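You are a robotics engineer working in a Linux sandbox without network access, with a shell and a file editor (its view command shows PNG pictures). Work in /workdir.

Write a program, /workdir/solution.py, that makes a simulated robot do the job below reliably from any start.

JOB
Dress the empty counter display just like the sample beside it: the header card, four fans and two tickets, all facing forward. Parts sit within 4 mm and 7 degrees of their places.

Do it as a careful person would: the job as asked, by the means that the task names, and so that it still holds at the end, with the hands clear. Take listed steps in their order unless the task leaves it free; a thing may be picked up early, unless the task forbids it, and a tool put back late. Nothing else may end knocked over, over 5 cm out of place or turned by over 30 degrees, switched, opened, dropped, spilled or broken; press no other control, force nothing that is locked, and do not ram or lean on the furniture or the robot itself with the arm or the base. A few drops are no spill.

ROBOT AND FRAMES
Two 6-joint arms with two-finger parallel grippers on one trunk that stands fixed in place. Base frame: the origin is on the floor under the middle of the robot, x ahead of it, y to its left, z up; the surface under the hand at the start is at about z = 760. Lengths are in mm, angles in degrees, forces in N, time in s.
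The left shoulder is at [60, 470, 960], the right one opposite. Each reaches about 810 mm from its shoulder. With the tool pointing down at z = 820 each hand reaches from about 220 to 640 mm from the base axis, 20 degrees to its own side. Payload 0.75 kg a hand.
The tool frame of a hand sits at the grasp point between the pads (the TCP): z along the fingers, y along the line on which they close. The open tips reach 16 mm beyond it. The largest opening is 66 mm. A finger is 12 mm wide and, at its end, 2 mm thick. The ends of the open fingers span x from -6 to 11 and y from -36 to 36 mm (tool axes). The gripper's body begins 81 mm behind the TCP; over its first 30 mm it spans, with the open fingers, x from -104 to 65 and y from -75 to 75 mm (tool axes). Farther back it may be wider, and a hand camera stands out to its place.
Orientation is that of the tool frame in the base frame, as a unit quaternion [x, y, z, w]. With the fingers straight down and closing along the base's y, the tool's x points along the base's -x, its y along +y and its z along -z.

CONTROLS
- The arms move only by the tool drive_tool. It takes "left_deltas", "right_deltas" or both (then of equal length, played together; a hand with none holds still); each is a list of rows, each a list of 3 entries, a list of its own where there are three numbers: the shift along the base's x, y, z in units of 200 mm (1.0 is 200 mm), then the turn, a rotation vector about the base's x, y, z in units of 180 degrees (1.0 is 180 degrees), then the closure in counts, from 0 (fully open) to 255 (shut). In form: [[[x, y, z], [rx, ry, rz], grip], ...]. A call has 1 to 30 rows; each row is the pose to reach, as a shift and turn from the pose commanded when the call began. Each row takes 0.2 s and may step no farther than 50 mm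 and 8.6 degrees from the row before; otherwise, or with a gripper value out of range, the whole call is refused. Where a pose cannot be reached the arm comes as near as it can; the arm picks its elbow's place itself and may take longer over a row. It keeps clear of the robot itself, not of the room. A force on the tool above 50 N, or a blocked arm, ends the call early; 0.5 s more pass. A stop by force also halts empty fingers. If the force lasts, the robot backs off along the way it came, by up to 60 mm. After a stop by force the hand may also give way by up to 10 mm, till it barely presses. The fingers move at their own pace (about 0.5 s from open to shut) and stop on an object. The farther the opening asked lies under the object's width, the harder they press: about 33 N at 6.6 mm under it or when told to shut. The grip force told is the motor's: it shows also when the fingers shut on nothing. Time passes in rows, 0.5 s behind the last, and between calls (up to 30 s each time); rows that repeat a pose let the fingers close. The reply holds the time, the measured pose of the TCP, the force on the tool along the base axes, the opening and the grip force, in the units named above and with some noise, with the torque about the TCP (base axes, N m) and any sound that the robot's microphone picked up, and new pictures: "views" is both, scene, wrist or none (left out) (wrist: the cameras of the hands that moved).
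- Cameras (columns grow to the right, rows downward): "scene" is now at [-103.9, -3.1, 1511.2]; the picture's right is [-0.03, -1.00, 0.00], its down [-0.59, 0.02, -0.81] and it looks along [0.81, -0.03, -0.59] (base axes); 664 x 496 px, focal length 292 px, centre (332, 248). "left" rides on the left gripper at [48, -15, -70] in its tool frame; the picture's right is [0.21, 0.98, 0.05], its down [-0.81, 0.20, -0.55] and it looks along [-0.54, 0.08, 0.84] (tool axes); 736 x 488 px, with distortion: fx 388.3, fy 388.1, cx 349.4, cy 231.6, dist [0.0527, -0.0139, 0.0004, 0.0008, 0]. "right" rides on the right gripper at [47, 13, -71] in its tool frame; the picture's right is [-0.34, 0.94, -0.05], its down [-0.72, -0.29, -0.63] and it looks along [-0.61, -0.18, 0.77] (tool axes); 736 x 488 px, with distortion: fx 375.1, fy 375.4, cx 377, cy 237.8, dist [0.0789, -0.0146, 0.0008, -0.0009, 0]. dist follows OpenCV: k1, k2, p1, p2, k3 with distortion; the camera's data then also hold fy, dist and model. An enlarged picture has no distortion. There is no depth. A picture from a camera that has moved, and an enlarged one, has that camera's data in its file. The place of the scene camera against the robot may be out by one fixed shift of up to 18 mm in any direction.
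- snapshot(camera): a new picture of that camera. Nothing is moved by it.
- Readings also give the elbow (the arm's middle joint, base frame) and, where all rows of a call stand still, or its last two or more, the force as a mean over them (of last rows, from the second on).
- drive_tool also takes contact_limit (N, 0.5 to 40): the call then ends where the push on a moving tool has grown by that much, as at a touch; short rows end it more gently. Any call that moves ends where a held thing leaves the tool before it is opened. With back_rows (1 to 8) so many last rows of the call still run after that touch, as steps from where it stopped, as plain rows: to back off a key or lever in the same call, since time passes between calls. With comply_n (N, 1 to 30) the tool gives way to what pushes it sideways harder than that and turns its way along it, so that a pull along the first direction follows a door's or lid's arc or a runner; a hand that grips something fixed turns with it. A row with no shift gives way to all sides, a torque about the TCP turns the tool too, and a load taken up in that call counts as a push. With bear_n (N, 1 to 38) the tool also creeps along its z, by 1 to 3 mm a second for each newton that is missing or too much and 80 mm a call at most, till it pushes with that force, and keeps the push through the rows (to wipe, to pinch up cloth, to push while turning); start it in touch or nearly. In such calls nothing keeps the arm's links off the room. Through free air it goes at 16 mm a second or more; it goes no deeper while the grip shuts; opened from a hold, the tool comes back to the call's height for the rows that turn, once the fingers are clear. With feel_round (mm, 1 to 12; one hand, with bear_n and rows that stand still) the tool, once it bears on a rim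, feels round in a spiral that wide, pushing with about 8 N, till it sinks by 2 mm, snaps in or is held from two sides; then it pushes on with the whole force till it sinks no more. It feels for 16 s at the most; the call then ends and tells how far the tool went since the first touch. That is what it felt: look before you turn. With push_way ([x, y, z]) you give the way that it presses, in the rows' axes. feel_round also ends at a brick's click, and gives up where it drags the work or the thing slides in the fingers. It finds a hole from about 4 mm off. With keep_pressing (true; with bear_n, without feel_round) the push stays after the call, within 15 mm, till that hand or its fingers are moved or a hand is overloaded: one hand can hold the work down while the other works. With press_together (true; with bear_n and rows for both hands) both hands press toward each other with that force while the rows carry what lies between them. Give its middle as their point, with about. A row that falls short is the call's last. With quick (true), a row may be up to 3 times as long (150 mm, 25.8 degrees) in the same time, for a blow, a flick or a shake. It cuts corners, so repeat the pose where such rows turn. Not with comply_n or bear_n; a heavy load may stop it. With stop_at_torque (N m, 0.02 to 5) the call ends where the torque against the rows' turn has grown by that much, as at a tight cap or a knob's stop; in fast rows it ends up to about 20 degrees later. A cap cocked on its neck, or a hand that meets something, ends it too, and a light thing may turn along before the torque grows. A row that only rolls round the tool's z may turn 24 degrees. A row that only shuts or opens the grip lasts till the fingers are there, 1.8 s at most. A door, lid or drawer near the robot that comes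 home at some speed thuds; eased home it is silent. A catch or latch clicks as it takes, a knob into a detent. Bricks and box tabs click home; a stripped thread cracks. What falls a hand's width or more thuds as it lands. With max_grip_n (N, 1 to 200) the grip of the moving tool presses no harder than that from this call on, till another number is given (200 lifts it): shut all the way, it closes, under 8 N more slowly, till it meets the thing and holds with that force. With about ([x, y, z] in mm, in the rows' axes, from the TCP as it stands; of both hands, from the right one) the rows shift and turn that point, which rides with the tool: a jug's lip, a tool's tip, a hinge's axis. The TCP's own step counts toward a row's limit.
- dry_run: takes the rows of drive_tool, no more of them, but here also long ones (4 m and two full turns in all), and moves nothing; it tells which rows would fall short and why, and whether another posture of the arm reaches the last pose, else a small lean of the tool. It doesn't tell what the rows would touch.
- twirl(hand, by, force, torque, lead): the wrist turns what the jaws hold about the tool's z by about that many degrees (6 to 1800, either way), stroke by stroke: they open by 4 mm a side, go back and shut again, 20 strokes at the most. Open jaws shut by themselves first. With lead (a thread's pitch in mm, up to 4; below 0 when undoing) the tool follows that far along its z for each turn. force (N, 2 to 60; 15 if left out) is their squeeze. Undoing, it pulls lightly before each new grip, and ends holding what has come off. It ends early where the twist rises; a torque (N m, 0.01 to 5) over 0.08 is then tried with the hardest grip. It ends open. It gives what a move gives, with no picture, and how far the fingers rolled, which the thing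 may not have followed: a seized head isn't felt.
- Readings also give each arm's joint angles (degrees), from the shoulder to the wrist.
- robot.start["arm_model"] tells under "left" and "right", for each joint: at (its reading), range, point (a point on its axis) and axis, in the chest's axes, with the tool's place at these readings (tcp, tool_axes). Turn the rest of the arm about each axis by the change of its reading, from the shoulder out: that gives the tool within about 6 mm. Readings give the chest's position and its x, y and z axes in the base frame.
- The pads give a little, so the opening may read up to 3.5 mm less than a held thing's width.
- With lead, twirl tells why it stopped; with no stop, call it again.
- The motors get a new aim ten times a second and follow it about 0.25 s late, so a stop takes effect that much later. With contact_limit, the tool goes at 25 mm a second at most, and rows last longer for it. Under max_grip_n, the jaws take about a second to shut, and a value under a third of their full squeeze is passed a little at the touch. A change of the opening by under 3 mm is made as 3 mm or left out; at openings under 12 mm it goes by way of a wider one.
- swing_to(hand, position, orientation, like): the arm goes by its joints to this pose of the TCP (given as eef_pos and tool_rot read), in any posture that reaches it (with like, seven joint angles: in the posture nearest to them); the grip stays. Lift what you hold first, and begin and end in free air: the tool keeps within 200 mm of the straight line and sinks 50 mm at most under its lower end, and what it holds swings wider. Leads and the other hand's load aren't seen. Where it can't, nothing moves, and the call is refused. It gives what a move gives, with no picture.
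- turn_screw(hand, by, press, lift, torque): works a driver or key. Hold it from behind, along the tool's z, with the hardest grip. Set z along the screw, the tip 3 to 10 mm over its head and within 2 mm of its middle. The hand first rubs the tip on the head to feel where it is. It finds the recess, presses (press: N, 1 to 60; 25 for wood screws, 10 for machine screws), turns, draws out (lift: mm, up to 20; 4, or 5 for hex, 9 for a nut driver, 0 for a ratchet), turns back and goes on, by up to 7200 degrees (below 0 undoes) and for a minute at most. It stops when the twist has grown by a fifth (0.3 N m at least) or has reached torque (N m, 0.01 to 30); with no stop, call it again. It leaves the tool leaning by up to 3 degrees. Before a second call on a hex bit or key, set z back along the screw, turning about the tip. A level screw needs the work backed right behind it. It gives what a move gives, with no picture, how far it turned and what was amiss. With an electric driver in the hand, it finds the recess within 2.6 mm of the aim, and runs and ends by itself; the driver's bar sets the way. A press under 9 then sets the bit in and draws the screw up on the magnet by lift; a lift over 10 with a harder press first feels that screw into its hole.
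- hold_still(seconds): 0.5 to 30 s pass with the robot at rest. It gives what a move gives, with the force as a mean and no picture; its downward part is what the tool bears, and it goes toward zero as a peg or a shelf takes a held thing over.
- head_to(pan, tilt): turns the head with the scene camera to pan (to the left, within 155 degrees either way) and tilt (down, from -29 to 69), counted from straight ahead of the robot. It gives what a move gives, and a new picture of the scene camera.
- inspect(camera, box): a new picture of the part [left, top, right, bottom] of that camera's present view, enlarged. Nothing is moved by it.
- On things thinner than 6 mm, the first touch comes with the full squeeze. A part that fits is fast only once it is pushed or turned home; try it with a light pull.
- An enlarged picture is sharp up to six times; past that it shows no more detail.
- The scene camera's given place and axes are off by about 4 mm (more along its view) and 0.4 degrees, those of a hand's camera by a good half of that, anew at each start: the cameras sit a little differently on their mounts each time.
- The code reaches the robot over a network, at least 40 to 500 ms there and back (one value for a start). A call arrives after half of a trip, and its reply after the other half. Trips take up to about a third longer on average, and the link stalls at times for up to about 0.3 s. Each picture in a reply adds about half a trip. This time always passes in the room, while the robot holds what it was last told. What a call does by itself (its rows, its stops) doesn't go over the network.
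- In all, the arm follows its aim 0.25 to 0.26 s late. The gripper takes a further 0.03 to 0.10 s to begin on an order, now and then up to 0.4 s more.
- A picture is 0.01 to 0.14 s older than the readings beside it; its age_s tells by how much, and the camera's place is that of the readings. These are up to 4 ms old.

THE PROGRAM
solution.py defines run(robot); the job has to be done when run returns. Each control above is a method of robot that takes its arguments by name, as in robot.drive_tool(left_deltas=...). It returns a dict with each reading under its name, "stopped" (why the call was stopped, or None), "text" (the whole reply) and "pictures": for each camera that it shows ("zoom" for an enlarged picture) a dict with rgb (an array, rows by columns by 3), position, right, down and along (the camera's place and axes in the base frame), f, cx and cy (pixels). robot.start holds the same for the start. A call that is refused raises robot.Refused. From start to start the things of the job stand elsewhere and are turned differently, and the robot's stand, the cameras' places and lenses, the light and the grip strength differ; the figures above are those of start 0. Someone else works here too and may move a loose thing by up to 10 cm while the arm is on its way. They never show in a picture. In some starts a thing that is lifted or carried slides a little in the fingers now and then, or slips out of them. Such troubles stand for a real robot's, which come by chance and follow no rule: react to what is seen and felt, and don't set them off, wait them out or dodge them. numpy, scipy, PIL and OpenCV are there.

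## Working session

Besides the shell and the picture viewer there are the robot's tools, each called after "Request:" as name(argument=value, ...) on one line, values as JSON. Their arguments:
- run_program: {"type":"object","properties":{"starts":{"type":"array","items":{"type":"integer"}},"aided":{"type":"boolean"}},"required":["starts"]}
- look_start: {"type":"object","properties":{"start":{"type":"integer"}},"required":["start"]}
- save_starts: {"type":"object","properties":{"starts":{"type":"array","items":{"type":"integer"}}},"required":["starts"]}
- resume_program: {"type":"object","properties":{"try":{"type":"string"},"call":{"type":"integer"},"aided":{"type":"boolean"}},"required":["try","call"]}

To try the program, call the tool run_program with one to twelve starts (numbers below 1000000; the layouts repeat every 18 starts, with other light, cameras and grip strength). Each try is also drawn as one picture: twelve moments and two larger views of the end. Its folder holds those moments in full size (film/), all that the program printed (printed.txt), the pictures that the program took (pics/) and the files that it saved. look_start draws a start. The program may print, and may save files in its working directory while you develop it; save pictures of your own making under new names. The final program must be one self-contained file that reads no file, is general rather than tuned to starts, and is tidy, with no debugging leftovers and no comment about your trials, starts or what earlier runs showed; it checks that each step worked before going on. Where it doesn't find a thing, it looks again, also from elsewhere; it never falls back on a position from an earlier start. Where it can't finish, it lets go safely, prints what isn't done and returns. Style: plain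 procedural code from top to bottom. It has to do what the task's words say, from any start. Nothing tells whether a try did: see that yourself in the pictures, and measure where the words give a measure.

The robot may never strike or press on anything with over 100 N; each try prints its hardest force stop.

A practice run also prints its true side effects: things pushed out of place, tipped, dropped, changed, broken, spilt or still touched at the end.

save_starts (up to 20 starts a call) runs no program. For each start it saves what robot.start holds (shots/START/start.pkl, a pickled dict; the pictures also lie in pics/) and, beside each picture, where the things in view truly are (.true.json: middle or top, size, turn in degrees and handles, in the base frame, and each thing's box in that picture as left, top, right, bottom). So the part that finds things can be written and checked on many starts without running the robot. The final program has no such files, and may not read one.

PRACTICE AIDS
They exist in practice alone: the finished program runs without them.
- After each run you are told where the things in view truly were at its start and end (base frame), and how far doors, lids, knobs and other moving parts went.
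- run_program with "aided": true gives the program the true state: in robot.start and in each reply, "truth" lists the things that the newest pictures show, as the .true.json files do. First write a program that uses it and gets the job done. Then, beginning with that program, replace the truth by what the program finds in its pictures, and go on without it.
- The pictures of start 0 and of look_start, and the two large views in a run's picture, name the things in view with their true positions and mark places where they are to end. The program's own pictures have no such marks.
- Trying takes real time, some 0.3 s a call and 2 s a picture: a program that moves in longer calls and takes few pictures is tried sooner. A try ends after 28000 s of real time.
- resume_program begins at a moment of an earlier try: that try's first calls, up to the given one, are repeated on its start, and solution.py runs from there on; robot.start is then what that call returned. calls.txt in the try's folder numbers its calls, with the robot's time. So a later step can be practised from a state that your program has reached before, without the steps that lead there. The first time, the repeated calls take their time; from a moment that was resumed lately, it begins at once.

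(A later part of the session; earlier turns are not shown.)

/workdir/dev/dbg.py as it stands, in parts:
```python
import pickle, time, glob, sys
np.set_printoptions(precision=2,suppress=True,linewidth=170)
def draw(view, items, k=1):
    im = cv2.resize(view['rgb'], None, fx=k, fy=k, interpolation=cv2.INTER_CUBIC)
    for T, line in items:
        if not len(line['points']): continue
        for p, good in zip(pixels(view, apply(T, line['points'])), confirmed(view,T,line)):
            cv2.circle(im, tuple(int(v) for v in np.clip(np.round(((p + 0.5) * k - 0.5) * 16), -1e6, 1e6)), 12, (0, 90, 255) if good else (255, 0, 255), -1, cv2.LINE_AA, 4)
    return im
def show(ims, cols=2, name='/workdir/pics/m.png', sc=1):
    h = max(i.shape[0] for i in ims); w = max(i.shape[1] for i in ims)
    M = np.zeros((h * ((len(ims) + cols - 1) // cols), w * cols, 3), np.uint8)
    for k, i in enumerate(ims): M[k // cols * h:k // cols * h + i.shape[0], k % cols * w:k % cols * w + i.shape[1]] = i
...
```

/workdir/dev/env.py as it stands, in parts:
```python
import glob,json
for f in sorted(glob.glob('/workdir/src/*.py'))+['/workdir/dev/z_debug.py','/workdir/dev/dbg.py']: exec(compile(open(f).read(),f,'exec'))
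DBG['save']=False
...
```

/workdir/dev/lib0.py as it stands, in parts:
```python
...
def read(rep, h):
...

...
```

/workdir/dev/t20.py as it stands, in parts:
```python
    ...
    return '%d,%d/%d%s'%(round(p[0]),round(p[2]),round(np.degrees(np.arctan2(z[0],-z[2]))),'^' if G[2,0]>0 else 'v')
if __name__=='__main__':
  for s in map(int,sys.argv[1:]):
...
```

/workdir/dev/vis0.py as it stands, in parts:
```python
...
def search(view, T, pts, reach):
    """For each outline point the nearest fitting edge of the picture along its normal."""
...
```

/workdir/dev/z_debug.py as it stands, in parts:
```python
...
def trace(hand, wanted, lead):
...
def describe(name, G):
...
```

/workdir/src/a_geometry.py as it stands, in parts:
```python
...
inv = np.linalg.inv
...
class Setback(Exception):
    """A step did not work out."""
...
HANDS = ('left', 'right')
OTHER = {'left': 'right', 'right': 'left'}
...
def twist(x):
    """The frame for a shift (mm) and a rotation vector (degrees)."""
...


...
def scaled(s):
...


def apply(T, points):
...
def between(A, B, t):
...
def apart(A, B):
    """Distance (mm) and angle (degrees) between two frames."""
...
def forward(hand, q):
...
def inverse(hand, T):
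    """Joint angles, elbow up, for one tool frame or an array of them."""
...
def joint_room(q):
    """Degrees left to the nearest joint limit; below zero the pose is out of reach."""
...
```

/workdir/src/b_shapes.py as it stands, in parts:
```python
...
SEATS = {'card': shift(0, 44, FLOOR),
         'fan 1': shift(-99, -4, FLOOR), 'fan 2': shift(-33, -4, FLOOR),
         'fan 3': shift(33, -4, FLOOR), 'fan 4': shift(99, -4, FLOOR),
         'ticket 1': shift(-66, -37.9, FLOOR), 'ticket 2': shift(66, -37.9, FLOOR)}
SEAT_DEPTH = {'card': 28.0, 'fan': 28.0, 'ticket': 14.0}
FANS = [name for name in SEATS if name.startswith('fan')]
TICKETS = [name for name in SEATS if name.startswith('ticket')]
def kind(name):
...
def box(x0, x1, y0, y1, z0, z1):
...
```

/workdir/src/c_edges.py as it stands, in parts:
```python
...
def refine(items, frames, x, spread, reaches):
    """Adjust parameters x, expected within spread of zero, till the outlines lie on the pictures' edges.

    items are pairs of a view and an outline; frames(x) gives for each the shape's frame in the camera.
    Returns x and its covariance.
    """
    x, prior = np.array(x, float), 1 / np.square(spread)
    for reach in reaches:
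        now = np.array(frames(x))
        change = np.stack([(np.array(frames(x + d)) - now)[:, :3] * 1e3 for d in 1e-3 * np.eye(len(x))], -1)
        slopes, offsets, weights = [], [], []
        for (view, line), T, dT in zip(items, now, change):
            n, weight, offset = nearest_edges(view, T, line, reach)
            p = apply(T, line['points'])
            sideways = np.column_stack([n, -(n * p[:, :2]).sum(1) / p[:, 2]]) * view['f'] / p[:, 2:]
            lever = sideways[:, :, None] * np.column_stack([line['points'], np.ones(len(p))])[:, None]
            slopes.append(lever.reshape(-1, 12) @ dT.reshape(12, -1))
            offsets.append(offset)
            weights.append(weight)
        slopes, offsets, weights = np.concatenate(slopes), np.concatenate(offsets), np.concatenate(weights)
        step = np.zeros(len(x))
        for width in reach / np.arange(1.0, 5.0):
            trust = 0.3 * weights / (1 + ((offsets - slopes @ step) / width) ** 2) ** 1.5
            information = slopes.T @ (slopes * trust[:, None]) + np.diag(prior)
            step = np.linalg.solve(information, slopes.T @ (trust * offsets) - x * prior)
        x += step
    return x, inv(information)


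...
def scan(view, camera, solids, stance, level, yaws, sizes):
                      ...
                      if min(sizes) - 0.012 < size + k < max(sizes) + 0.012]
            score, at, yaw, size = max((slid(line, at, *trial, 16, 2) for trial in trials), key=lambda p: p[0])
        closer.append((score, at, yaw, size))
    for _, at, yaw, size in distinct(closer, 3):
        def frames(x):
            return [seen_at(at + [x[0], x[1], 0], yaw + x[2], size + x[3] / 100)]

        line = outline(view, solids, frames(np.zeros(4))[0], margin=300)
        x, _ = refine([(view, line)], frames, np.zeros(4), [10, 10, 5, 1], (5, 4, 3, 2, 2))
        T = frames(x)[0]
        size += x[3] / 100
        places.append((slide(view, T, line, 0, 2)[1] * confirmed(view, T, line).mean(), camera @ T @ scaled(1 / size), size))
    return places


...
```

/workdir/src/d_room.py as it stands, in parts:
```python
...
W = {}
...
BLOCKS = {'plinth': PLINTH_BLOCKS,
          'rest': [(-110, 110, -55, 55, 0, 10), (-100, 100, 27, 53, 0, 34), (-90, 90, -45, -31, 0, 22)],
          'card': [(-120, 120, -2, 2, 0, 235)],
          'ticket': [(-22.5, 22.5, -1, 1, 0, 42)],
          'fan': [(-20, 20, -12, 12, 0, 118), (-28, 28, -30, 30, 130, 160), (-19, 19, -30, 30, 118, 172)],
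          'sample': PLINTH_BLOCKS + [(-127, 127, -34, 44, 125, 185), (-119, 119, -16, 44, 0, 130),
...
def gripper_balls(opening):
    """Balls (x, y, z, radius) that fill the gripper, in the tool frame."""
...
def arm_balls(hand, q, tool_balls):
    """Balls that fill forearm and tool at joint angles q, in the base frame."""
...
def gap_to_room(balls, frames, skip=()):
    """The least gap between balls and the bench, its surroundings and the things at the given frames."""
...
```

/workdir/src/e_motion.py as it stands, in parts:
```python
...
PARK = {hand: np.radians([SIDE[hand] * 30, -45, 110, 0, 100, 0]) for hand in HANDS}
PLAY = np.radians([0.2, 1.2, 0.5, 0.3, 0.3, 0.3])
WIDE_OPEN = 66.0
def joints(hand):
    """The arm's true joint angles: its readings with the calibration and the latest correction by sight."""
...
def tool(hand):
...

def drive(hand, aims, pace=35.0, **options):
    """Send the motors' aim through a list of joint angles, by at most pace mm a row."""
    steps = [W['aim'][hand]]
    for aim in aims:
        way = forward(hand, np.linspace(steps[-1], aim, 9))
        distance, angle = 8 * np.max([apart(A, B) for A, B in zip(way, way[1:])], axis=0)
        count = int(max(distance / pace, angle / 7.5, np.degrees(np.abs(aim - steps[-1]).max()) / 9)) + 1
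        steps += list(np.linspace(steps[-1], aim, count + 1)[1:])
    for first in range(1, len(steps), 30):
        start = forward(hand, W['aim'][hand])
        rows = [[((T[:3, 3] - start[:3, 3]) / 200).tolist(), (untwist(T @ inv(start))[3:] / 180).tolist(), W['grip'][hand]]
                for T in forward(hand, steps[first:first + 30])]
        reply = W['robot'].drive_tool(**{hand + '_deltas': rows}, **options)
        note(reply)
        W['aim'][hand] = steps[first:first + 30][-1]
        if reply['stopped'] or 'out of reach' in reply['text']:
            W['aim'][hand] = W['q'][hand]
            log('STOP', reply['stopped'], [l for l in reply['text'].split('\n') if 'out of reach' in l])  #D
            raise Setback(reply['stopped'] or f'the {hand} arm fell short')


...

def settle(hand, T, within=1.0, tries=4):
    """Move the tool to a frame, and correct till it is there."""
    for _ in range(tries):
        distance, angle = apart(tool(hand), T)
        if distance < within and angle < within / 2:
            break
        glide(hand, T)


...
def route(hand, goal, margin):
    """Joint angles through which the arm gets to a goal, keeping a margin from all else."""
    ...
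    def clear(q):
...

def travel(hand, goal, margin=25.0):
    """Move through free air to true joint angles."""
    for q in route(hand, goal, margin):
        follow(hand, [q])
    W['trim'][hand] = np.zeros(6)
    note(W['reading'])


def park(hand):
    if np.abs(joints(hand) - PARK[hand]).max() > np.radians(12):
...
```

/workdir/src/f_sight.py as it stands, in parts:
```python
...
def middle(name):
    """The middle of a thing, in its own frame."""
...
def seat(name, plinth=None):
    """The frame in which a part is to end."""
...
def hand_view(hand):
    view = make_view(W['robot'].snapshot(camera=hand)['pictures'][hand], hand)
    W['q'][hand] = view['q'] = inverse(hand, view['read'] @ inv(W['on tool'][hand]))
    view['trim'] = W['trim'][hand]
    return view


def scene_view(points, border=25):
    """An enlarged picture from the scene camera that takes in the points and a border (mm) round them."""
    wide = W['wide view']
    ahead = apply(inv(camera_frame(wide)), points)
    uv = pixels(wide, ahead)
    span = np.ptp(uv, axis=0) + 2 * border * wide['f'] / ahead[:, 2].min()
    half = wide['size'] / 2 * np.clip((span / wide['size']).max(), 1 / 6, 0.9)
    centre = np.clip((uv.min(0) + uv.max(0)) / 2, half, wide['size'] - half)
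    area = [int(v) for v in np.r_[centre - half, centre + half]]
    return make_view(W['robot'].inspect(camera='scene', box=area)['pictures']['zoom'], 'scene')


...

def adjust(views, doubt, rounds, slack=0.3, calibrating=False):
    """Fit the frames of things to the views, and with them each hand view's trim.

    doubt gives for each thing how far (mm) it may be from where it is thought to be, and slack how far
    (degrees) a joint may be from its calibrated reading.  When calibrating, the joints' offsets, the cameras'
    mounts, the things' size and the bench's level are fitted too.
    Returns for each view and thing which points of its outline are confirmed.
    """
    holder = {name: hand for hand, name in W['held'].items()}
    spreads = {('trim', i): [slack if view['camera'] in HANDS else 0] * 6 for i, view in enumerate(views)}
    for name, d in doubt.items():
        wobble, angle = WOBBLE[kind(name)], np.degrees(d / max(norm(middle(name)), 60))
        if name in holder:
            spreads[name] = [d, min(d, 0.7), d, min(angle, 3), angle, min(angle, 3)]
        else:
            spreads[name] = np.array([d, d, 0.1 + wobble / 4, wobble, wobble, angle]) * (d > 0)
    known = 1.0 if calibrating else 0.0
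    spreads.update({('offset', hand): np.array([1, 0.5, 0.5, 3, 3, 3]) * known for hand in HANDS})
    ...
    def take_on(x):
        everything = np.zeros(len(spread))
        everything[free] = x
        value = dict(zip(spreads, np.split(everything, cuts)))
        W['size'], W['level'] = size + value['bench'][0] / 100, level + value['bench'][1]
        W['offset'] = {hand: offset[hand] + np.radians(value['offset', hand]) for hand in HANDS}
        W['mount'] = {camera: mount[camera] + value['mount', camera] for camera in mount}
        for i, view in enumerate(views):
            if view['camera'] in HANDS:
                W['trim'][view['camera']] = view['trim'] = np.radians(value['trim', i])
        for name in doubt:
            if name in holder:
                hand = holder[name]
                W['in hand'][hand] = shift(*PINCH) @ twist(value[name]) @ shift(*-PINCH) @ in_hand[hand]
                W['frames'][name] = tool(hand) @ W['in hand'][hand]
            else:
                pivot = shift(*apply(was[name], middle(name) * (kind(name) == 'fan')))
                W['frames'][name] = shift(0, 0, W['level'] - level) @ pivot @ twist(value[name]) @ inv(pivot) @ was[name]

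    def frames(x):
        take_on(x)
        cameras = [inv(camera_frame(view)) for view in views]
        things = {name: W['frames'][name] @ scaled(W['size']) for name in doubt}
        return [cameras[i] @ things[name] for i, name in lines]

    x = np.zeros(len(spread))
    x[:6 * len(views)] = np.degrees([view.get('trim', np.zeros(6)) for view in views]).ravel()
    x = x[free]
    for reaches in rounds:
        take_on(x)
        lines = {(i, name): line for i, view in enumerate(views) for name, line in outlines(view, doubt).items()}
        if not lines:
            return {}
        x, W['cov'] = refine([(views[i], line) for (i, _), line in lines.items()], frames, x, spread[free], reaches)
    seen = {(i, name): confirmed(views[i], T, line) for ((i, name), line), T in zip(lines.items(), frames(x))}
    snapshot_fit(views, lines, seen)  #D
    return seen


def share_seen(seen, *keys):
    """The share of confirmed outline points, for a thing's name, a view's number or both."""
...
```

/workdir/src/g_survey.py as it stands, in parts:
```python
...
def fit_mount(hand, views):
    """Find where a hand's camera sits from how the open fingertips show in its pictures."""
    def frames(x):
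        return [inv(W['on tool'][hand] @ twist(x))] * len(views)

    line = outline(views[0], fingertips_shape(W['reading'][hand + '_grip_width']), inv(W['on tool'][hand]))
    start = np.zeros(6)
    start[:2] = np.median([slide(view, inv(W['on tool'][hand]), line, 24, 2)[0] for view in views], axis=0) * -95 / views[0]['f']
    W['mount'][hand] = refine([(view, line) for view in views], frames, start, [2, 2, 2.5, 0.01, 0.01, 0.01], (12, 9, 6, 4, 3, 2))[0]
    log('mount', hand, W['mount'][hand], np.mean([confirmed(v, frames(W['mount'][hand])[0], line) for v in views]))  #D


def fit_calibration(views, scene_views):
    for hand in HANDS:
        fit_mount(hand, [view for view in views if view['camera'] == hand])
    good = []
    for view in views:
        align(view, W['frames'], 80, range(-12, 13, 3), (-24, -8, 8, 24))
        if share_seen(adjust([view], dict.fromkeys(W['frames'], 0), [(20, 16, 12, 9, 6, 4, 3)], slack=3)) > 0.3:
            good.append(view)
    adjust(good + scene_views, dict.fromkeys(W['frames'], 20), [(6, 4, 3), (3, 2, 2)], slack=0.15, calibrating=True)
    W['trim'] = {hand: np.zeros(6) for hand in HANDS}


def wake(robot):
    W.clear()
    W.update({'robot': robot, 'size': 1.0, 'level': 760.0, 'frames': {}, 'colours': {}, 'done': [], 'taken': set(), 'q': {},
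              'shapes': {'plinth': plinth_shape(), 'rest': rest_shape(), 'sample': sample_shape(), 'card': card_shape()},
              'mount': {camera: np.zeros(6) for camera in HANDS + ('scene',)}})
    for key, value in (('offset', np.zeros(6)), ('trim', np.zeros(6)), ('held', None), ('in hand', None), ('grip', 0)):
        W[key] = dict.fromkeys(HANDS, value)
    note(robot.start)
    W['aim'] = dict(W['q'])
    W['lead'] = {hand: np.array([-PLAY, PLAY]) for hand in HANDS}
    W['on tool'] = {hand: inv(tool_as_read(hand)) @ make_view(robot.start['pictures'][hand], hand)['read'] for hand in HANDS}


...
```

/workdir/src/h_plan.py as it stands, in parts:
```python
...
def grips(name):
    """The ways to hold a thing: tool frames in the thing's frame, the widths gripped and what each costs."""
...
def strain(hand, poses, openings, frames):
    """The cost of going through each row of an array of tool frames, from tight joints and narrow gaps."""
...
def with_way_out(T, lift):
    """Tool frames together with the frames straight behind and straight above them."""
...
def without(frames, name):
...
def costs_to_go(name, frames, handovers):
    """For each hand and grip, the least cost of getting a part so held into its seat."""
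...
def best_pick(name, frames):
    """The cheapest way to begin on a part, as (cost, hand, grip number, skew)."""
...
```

View /workdir/pics/m.png

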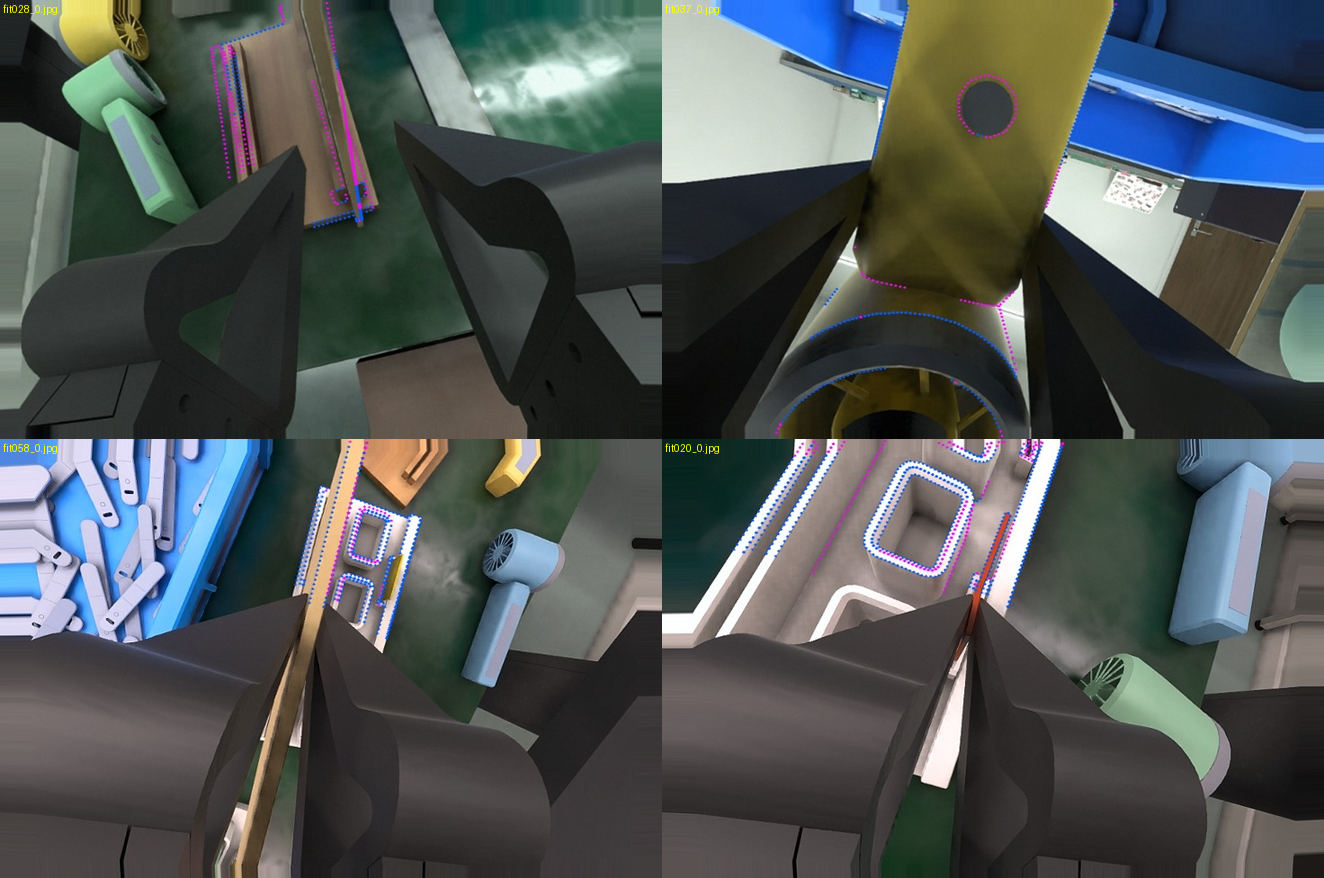

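```bash
cd /workdir && cat > dev/ed.py <<'E'
import re
def sub(f,a,b,n=1):
    p='/workdir/src/'+f+'.py' if '/' not in f else f; s=open(p).read(); assert s.count(a)>=1,(f,a); assert n!=1 or s.count(a)==1,(f,a,s.count(a)); open(p,'w').write(s.replace(a,b))
def fn(f,name,new):
    p='/workdir/src/'+f+'.py' if '/' not in f else f; s=open(p).read(); m=re.search(r'^def %s\(.*?(?=^\S|\Z)'%name,s,re.S|re.M); assert m,(f,name)
    open(p,'w').write(s[:m.start()]+(new.strip('\n')+'\n\n\n' if new.strip() else '')+s[m.end():])
E
cat > /tmp/p.py <<'E'
exec(open('/workdir/dev/ed.py').read())
sub('e_motion',"PLAY = np.radians([0.2, 1.2, 0.5, 0.3, 0.3, 0.3])","PLAY = np.radians([0.08, 1.1, 0.3, 0.1, 0.17, 0.08])\nSLACK_AFTER_TRAVEL, SLACK_AFTER_LOOK = 0.6, 0.15")
sub('e_motion',"def drive(hand, aims, pace=35.0, **options):\n    \"\"\"Send the motors' aim through a list of joint angles, by at most pace mm a row.\"\"\"","def drive(hand, aims, **options):\n    \"\"\"Send the motors' aim through a list of joint angles, in one row or more for each.\"\"\"")
sub('e_motion',"distance / pace, angle / 7.5","distance / 35, angle / 7.5")
fn('e_motion','follow','''
def follow(hand, path, free=True):
    """Move through true joint angles.

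    A joint only moves once its aim leads it by enough to beat friction and weight.  That lead is kept for
    each joint and direction, added to the aim and, in free air, corrected by where the joint comes to rest.
    """
    wanted = np.array([joints(hand), *path]) - W['offset'][hand] - W['trim'][hand]
    lead, aims = W['lead'][hand], []
    for before, after in zip(wanted, wanted[1:]):
        side = (after > before).astype(int), np.arange(6)
        if not aims:
            aims.append(before + lead[side])
        aims.append(after + lead[side])
    drive(hand, aims + aims[-1:])
    trace(hand, wanted, lead)  #D
    missed = np.clip(wanted[-1] - W['q'][hand], -0.02, 0.02) * free
    lead += 0.55 * missed
    lead[side] += 0.25 * missed * PLAY / PLAY.max()


def follow_frames(hand, frames, free=True):
    """Move the tool through frames that lie close together."""
    path = inverse(hand, np.array(frames))
    if joint_room(path).min() < -4 or np.abs(np.diff([joints(hand), *path], axis=0)).max() > 0.6:
        raise Setback(f'the {hand} arm cannot reach that far')
    follow(hand, path, free)
''')
fn('e_motion','glide','''
def glide(hand, T, pace=15.0, free=True):
    """Move the tool along a straight line, by at most pace mm a row."""
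    start = tool(hand)
    distance, angle = apart(start, T)
    shares = np.linspace(0, 1, int(max(distance / pace, angle / 4)) + 2)[1:]
    follow_frames(hand, [between(start, T, t) for t in shares], free)
''')
sub('e_motion',"def settle(hand, T, within=1.0, tries=4):","def settle(hand, T, within=1.5, tries=3):")
sub('e_motion',"    W['trim'][hand] = np.zeros(6)\n    note","    W['trim'][hand], W['slack'][hand] = np.zeros(6), SLACK_AFTER_TRAVEL\n    note")
fn('e_motion','travel','''
def travel(hand, goal, margin=25.0):
    """Move through free air to true joint angles."""
    path = route(hand, goal, margin)
    for q in path[:-1]:
        follow(hand, [q])
    W['trim'][hand], W['slack'][hand] = np.zeros(6), SLACK_AFTER_TRAVEL
    follow(hand, path[-1:])
''')
sub('g_survey',"('grip', 0)):","('grip', 0),\n                       ('slack', SLACK_AFTER_TRAVEL)):")
sub('f_sight',"    view['trim'] = W['trim'][hand]\n","    view['trim'] = view['expected trim'] = W['trim'][hand]\n    view['slack'] = W['slack'][hand]\n")
fn('f_sight','camera_frame','''
def camera_frame(view):
    """Where a view's camera truly was."""
    camera = view['camera']
    on_mount = twist(W['mount'][camera])
    if camera == 'scene':
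        return view['read'] @ on_mount
    return forward(camera, view['q'] + W['offset'][camera] + view['trim']) @ W['on tool'][camera] @ on_mount
''')
sub('f_sight',"def adjust(views, doubt, rounds, slack=0.3, calibrating=False):","def adjust(views, doubt, rounds=((8, 6, 4, 3), (3, 2, 2)), calibrating=False):")
sub('f_sight',"""    doubt gives for each thing how far (mm) it may be from where it is thought to be, and slack how far
    (degrees) a joint may be from its calibrated reading.  When calibrating, the joints' offsets, the cameras'
    mounts, the things' size and the bench's level are fitted too.
""","""    doubt gives for each thing how far (mm) it may be from where it is thought to be, and a view's slack how
    far (degrees) its trim may be from the expected one.  When calibrating, the joints' offsets, the cameras'
    mounts, the things' size and the bench's level are fitted too.
""")
sub('f_sight',"[slack if view['camera'] in HANDS else 0] * 6","[view.get('slack', 0)] * 6")
sub('f_sight',"view['trim'] = np.radians(value['trim', i])","view['trim'] = view['expected trim'] + np.radians(value['trim', i])")
sub('f_sight',"np.degrees([view.get('trim', np.zeros(6)) for view in views]).ravel()","np.degrees([view.get('trim', np.zeros(6)) - view.get('expected trim', 0) for view in views]).ravel()")
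sub('f_sight',"x, W['cov'] = refine(","x = refine(")
sub('c_edges',"    return x, inv(information)","    return x")
sub('c_edges',"    Returns x and its covariance.\n","")
sub('c_edges',"x, _ = refine(","x = refine(")
sub('g_survey',"(12, 9, 6, 4, 3, 2))[0]","(12, 9, 6, 4, 3, 2))")
sub('g_survey',"""        if share_seen(adjust([view], dict.fromkeys(W['frames'], 0), [(20, 16, 12, 9, 6, 4, 3)], slack=3)) > 0.3:
            good.append(view)
""","""        view['slack'] = 3.0
        if share_seen(adjust([view], dict.fromkeys(W['frames'], 0), [(20, 16, 12, 9, 6, 4, 3)])) > 0.3:
            good.append(view)
        view['slack'] = SLACK_AFTER_LOOK
""")
sub('g_survey',", slack=0.15, calibrating",", calibrating")
E
python3 /tmp/p.py; cd dev; export OMP_NUM_THREADS=1 OPENBLAS_NUM_THREADS=1; python3 t20.py 1 2 3 4 5 6 10 11 12 13 15 16 17
```

```text
1  | 5.5 r12,32/-60v l-12,32/50^ | 4.4 s-7 l0,32/50v | 4.4 s8 r98,212/-90v l0,213/30^ | 5.2 rA60/-10v lB100/-20v | inf | 10.2 lA60/-20v rA100/-10v lB60/-10v | 12.1 lA80/30v rB100/-20v lB60/-10v [200, 100, 54] 2
2  | 2.4 s7 r0,32/-50v | 2.2 s-7 r0,32/-10^ | 1.0 r98,100/-60^ | 4.7 rA80/30^ lB100/-20v | inf | 7.8 lA60/20^ rA100/0v | 7.4 rA80/-20^ lB60/30v rA80/-20^ [202, 100, 54] 2
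3  | 2.2 s7 r0,32/-50v | 1.5 s-7 r0,32/-20^ | 1.8 s-8 r98,100/-60^ | 5.0 rA60/0^ lB100/-20v | 6.8 rA60/40v lB100/-10^ | 6.1 lA80/30v rB100/-10^ | 6.2 rA80/-40v lB60/10v rA80/-30^ [192, 100, 54] 2
4  | 8.4 s-7 r12,32/-20^ l-12,32/40v | 6.2 s-7 r0,32/-20^ | 14.6 s-22 r0,213/0v l-98,140/45v | 7.8 lA80/-20^ rB60/30v lB100/-20v | inf | 9.1 lA100/0^ rB60/-10v | 8.9 rA80/-30v lB60/30v rA80/-30v [202, 100, 54] 2
5  | 7.6 s7 r12,32/-50v l-12,32/30^ | 7.5 s-14 l0,32/50v | 10.2 s22 r98,180/-75v l-98,212/45^ | 6.9 lA100/30^ rA60/50v lB80/-30^ | 10.1 lA80/40v rB100/-20v lB60/-10v | 8.7 rA100/-10v lB60/-10v | inf [202, 100, 54] 2
6  | 5.1 r12,32/-60v l-12,32/30v | 5.4 s7 r12,32/-50v l-12,32/40v | 7.1 s16 r98,100/-60v l-50,213/45^ | 6.2 lA80/-10^ rB60/40v lB100/-10^ | 6.1 rA80/20v lB100/-10^ | 6.0 rA80/30v lB100/-10^ | 10.3 lA80/40^ rB100/-10^ [190, 100, 54] 2
10  | 5.2 r12,32/-60v l-12,32/40v | 5.2 s-7 l-12,32/40v | 5.1 s-16 l-98,140/45v | 7.8 lA100/20v rA60/40^ lB80/-30v | 10.9 lA80/30v rB100/-20v lB60/-10v | 6.5 rA100/-10v lB60/-10v | 10.1 lA60/0v rB100/-20v lB60/-10v [196, 100, 54] 2
11  | 5.6 s7 r12,32/-50v | 3.9 s14 r0,32/-50v | 1.3 r98,212/-90^ | 4.9 rA80/30^ lB100/-20v | inf | 8.1 lA60/-10v rA100/0v | 5.2 lA60/40^ rA100/-10v [202, 100, 54] 2
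12  | 4.7 s7 r12,32/-50v | 2.3 s-7 r0,32/-30^ | 1.3 r98,100/-60^ | 5.0 rA60/0v lB100/-20v | 10.3 lA60/0v rB100/-20v lB60/-10v | 9.0 rA100/0^ lB60/-10v | 5.0 lA100/-10v rA60/-20v [202, 100, 54] 2
13  | 8.6 r12,32/-60v l-12,32/30v | 3.8 s-7 r12,32/-20^ | 4.5 s-16 r98,212/-90^ | 6.3 lA100/10v rA60/20v lB80/-30^ | 12.2 lA80/20v rB100/-20v lB60/-10v | inf | 5.7 lA60/50v rA80/-30^ [202, 100, 54] 2
15  | 4.8 r12,32/-60v l-12,32/30v | 4.3 s-7 r0,32/-40^ | 4.4 s-8 r98,212/-90^ | 4.4 rA60/20^ lB80/-30^ | 10.5 lA80/30v rB100/-20v lB60/-20v | 9.9 lA80/40^ rB100/-20v lB60/-10v | 5.7 lA60/50v rA80/-30^ [192, 100, 54] 2
16  | 6.8 s-7 r12,32/-50^ l-12,32/20v | 7.0 s7 r0,32/-20v | 6.8 s-8 r0,213/-30^ l-98,213/30v | 7.8 lA100/0v rA60/0v lB100/-20v | inf | 10.5 rA80/30v lB100/-20v rB60/-10v | 9.9 lA100/-10v rB60/-10v [202, 100, 54] 2
17  | 5.1 r12,32/-60v l-12,32/30v | 5.1 s-14 l0,32/50v | 7.3 r98,100/-75^ l-50,213/30^ | 7.5 lA100/0v rA60/20v lB80/-30^ | inf | 8.1 rA100/-10v lB60/-10v | 9.5 lA60/0v rB100/-20v lB60/-10v [196, 100, 54] 2
```

```bash
cd /workdir/dev && cat > t23.py <<'E'
exec(open('env.py').read())
LY=pickle.load(open('lay.pkl','rb'))
import functools
def chain(name,fr):
    c,h,i,k=best_pick(name,fr); G=grips(name)[0]; o=' | %s %.1f'%(name[-1],c)
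    if np.isfinite(c):
        o+=(' s%d'%k if k else '')+' '+h[0]+describe(name,G[i])
        for n in (2,1):
            if costs_to_go(name,fr,n)[h][i]==costs_to_go(name,fr,0)[h][i]: break
            h=OTHER[h]; i=(W['pairs',kind(name)][i]+costs_to_go(name,fr,n-1)[h]).argmin(); o+=' '+h[0]+describe(name,G[i])
    return o
def put_costs(name, hand, frames, G, widths):
    return strain(hand, with_way_out(seat(name, frames['plinth']) @ G, SEAT_DEPTH[kind(name)] + 20), widths + 10, without(frames, name))
if __name__=='__main__':
  for s in map(int,sys.argv[1:]):
    W.clear(); W.update(LY[s]); t0=time.time(); P=['card']+FANS
    state=lambda left:{n:(seat(n) if n in SEATS and n not in left else T) for n,T in W['frames'].items()}
    @functools.cache
    def best(left):
        if not left: return 0,()
        return min((min(best_pick(n,state(left))[0],99)+best(left-{n})[0],(n,)+best(left-{n})[1]) for n in left)
    c,order=best(frozenset(P))
    print(s,round(c),''.join(chain(n,state(order[k:])) for k,n in enumerate(order)),round(time.time()-t0),flush=True)
E
export OMP_NUM_THREADS=1 OPENBLAS_NUM_THREADS=1; python3 t23.py 0 1 2 3 4 5 6 7 8 > /tmp/a & python3 t23.py 9 10 11 12 13 14 15 16 17 >/tmp/b; wait; cat /tmp/a /tmp/b
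```

```text
0 221  | d inf | 1 6.6 lA80/30v rB100/-20v lB60/-30v | 3 8.3 lA100/30^ rA60/50v lB100/-20v | 2 8.0 rA100/0^ lB60/-10v | 4 inf 5
1 107  | 4 0.3 lA80/-30v | 3 0.2 lA80/-30v | d 4.1 s-16 l-98,212/60v | 1 3.6 rA60/-10v lB100/-10^ | 2 inf 6
2 18  | 1 3.2 rA80/30^ lB100/-20v | 2 3.5 lA60/-10v rA100/-10v | 3 3.5 lA60/20^ rA100/-10v | d 1.0 r98,100/-60v | 4 6.2 rA80/-20^ lB60/30v rA80/-30v 6
3 19  | 1 3.5 rA60/0^ lB100/-20v | 2 3.5 lA60/-20^ rA100/-10v | 3 3.6 lA100/0v rA60/-30v | d 1.8 s8 r98,100/-60v | 4 6.2 rA80/-40v lB60/10^ rA80/-40v 6
4 42  | 2 7.2 lA80/30v rB100/-20v | 4 6.2 rA80/-30v lB60/30v rB100/-20v | 3 7.1 lA100/0^ rB60/-10v | 1 8.0 lA80/-20^ rB60/50v lA60/-50v | d 13.1 s-22 r0,213/15v l-98,212/60v 5
5 33  | 4 1.3 lA80/-20v | 2 5.0 s-12 lA60/-50v | d 10.2 s22 r98,180/-75v l-98,212/45^ | 1 9.4 lA80/40^ rB100/-20v lB60/-10v | 3 7.2 rA100/-10v lB60/-10v 5
6 18  | 4 0.2 lA80/-20v | 3 0.2 lA80/-30v | d 6.5 s16 r98,100/-60v l-50,213/45v | 1 6.2 lA80/-10^ rB60/40v lB100/-20v | 2 4.7 rA100/-10v lB60/-10v 6
7 218  | d inf | 3 6.2 lA100/10v rA60/0^ lB100/-20v | 1 6.5 lA100/-10v rA60/30v lB80/-20^ | 2 inf | 4 7.4 rA100/0^ lB60/-10v 6
8 124  | d inf | 1 6.4 lA100/-10v rA60/20v lB80/-30v | 3 3.6 rA60/-10v lB100/-20v | 2 8.7 lA80/30v rB100/-20v lB60/-20v | 4 6.7 rA80/-40v lB60/-10v 5
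9 216  | d inf | 1 7.0 s-12 rA60/30^ lB100/-20v | 3 3.8 lA80/30v rB100/-20v | 2 inf | 4 7.4 rA80/30v lB100/-20v rB60/-10v 4
10 18  | 4 0.4 lA80/-30v | 3 3.0 lA80/-30v | 2 1.0 lA60/-50v | d 3.7 s-8 l-98,212/60v | 1 10.3 s12 lA100/0^ rB60/50v lA60/-50v 6
11 17  | 3 3.3 lA80/40^ rB100/-20v | 2 2.4 lA80/-30v | d 1.3 r98,212/-90v | 1 6.5 rA100/-10v lB60/-10v | 4 3.7 lA60/40^ rA100/-10v 6
12 22  | d 1.3 r98,100/-60^ | 1 3.5 rA60/0v lB100/-20v | 3 4.9 rA60/0^ lB100/-20v | 2 8.8 lA60/0v rB100/-20v lB60/-10v | 4 3.5 lA100/-10v rA60/-20v 6
13 33  | d 4.5 s16 r98,212/-90v | 1 6.3 lA100/10v rA60/0^ lB100/-20v | 3 7.1 rA80/-30^ lB60/10v rB100/-20v | 2 10.7 lA80/20v rB100/-20v lB60/-10v | 4 4.4 lA60/50v rA100/-10v 6
14 133  | d 6.7 s16 r98,212/-90v | 1 11.5 lA80/50v rB100/-20v lB60/-50v | 3 8.7 s12 lA100/0^ rA60/40^ lB80/-20v | 2 inf | 4 7.6 rA100/-10v lB60/-10v 5
15 17  | 3 1.8 lA80/-30v | 2 0.9 lA80/-40v | d 4.4 s8 r98,212/-90v | 1 5.7 rA80/30^ lB100/-10^ | 4 4.6 lA60/20v rA100/-10v 6
16 33  | d 5.5 s-8 r0,213/-30^ l-50,213/45v | 2 5.4 rA80/30v lB100/-20v | 4 3.5 lA60/0v rB100/-10^ | 1 9.4 lA80/40^ rB100/-20v lB60/-10v | 3 9.0 rA80/30v lB100/-20v rB60/-10v 6
17 113  | 4 0.3 lA80/-30v | 2 1.2 lA60/-50v | d 5.8 r98,100/-75^ l-50,213/45v | 1 inf | 3 6.6 rA100/-10v lB60/-10v 6
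```

```bash
cd /workdir/dev && cat > t24.py <<'E'
exec(open('env.py').read())
LY=pickle.load(open('lay.pkl','rb'))
for s,name in ((1,'fan 2'),(17,'fan 1')):
    W.clear(); W.update(LY[s]); fr={n:(seat(n) if n in SEATS else T) for n,T in W['frames'].items() if n!=name}
    G,w,c=grips(name); print(W['size'],W['frames']['plinth'][:3,3])
    for h in HANDS:
        for i in range(len(G)):
            d=describe(name,G[i])
            if d[0]=='B' and G[i][1,2]>0 and d[1:-1] in('100/-20','100/0','60/-40','80/-30'):
                q=inverse(h,with_way_out(seat(name)@G[i:i+1],48))[0]
                if joint_room(q[0])>-10: print(s,h,d,joint_room(q).round(),np.degrees(q[1]).round(),gap_to_room(arm_balls(h,q,gripper_balls(w[i]+10)),fr).round())
E
python3 t24.py
```

```text
0.9928571428571429 [469. 183. 752.]
1 left B80/-30^ [33. 37. 39.] [-63.  28. 110.  72.  65.  47.] [ 6. 23.  0.]
1 left B80/-30v [32. 34. 40.] [ -62.   27.  110.   72.   65. -132.] [11. 23.  0.]
1 left B100/-20v [26. 27. 33.] [ -65.   30.  111.   78.   74. -139.] [ 6. 20.  3.]
1 left B100/0^ [19. 20. 27.] [-68.  45. 108.  89.  90.  27.] [  2. -12.   3.]
1 left B100/0v [14. 13. 19.] [ -68.   45.  108.   89.   90. -153.] [14. -7.  3.]
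1.0142857142857142 [532. 227. 753.]
17 left B80/-30^ [24. 25. 18.] [-32.  13. 137. 129.  37.  26.] [ 7. 23.  1.]
17 left B80/-30v [10. 14. 18.] [ -32.   13.  136.  128.   37. -152.] [11. 24.  1.]
17 left B100/-20v [ 3.  4. 11.] [ -34.   16.  140.  136.   51. -162.] [ 7. 20.  3.]
17 left B100/0^ [17. 23. 18.] [-36.  37. 139. 143.  87.   2.] [4. 4. 3.]
17 left B100/0v [ -8. -11.  -3.] [ -36.   36.  139.  143.   86. -177.] [15. 31.  3.]
```

```bash
cd /workdir/dev && cat > t25.py <<'E'
exec(open('env.py').read())
LY=pickle.load(open('lay.pkl','rb')); ims=[]
def top(fr,label):
    im=np.full((190,400,3),255,np.uint8); P=lambda p:np.round(np.c_[220-p[:,1]*.3,250-p[:,0]*.3]).astype(np.int32)
    for n,T in fr.items():
        for b in BLOCKS[kind(n)]: cv2.polylines(im,[cv2.convexHull(P(apply(T@scaled(W['size']),box(*b))))],True,(200,0,0) if n=='plinth' else (0,0,0))
        if n in FANS+TICKETS: cv2.putText(im,n[-1],tuple(map(int,P(apply(T,[middle(n)]))[0]+[0,16])),0,.4,(0,0,255))
    cv2.putText(im,label,(2,14),0,.5,(0,120,0)); cv2.rectangle(im,(0,0),(399,189),(150,150,150)); return im
if __name__=='__main__':
  for s in range(18):
    W.clear(); W.update(LY[s]); ims.append(top(W['frames'],'%d %.2f'%(s,W['size'])))
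  show(ims,3)
E
python3 t25.py
```

```text
(no output)
```

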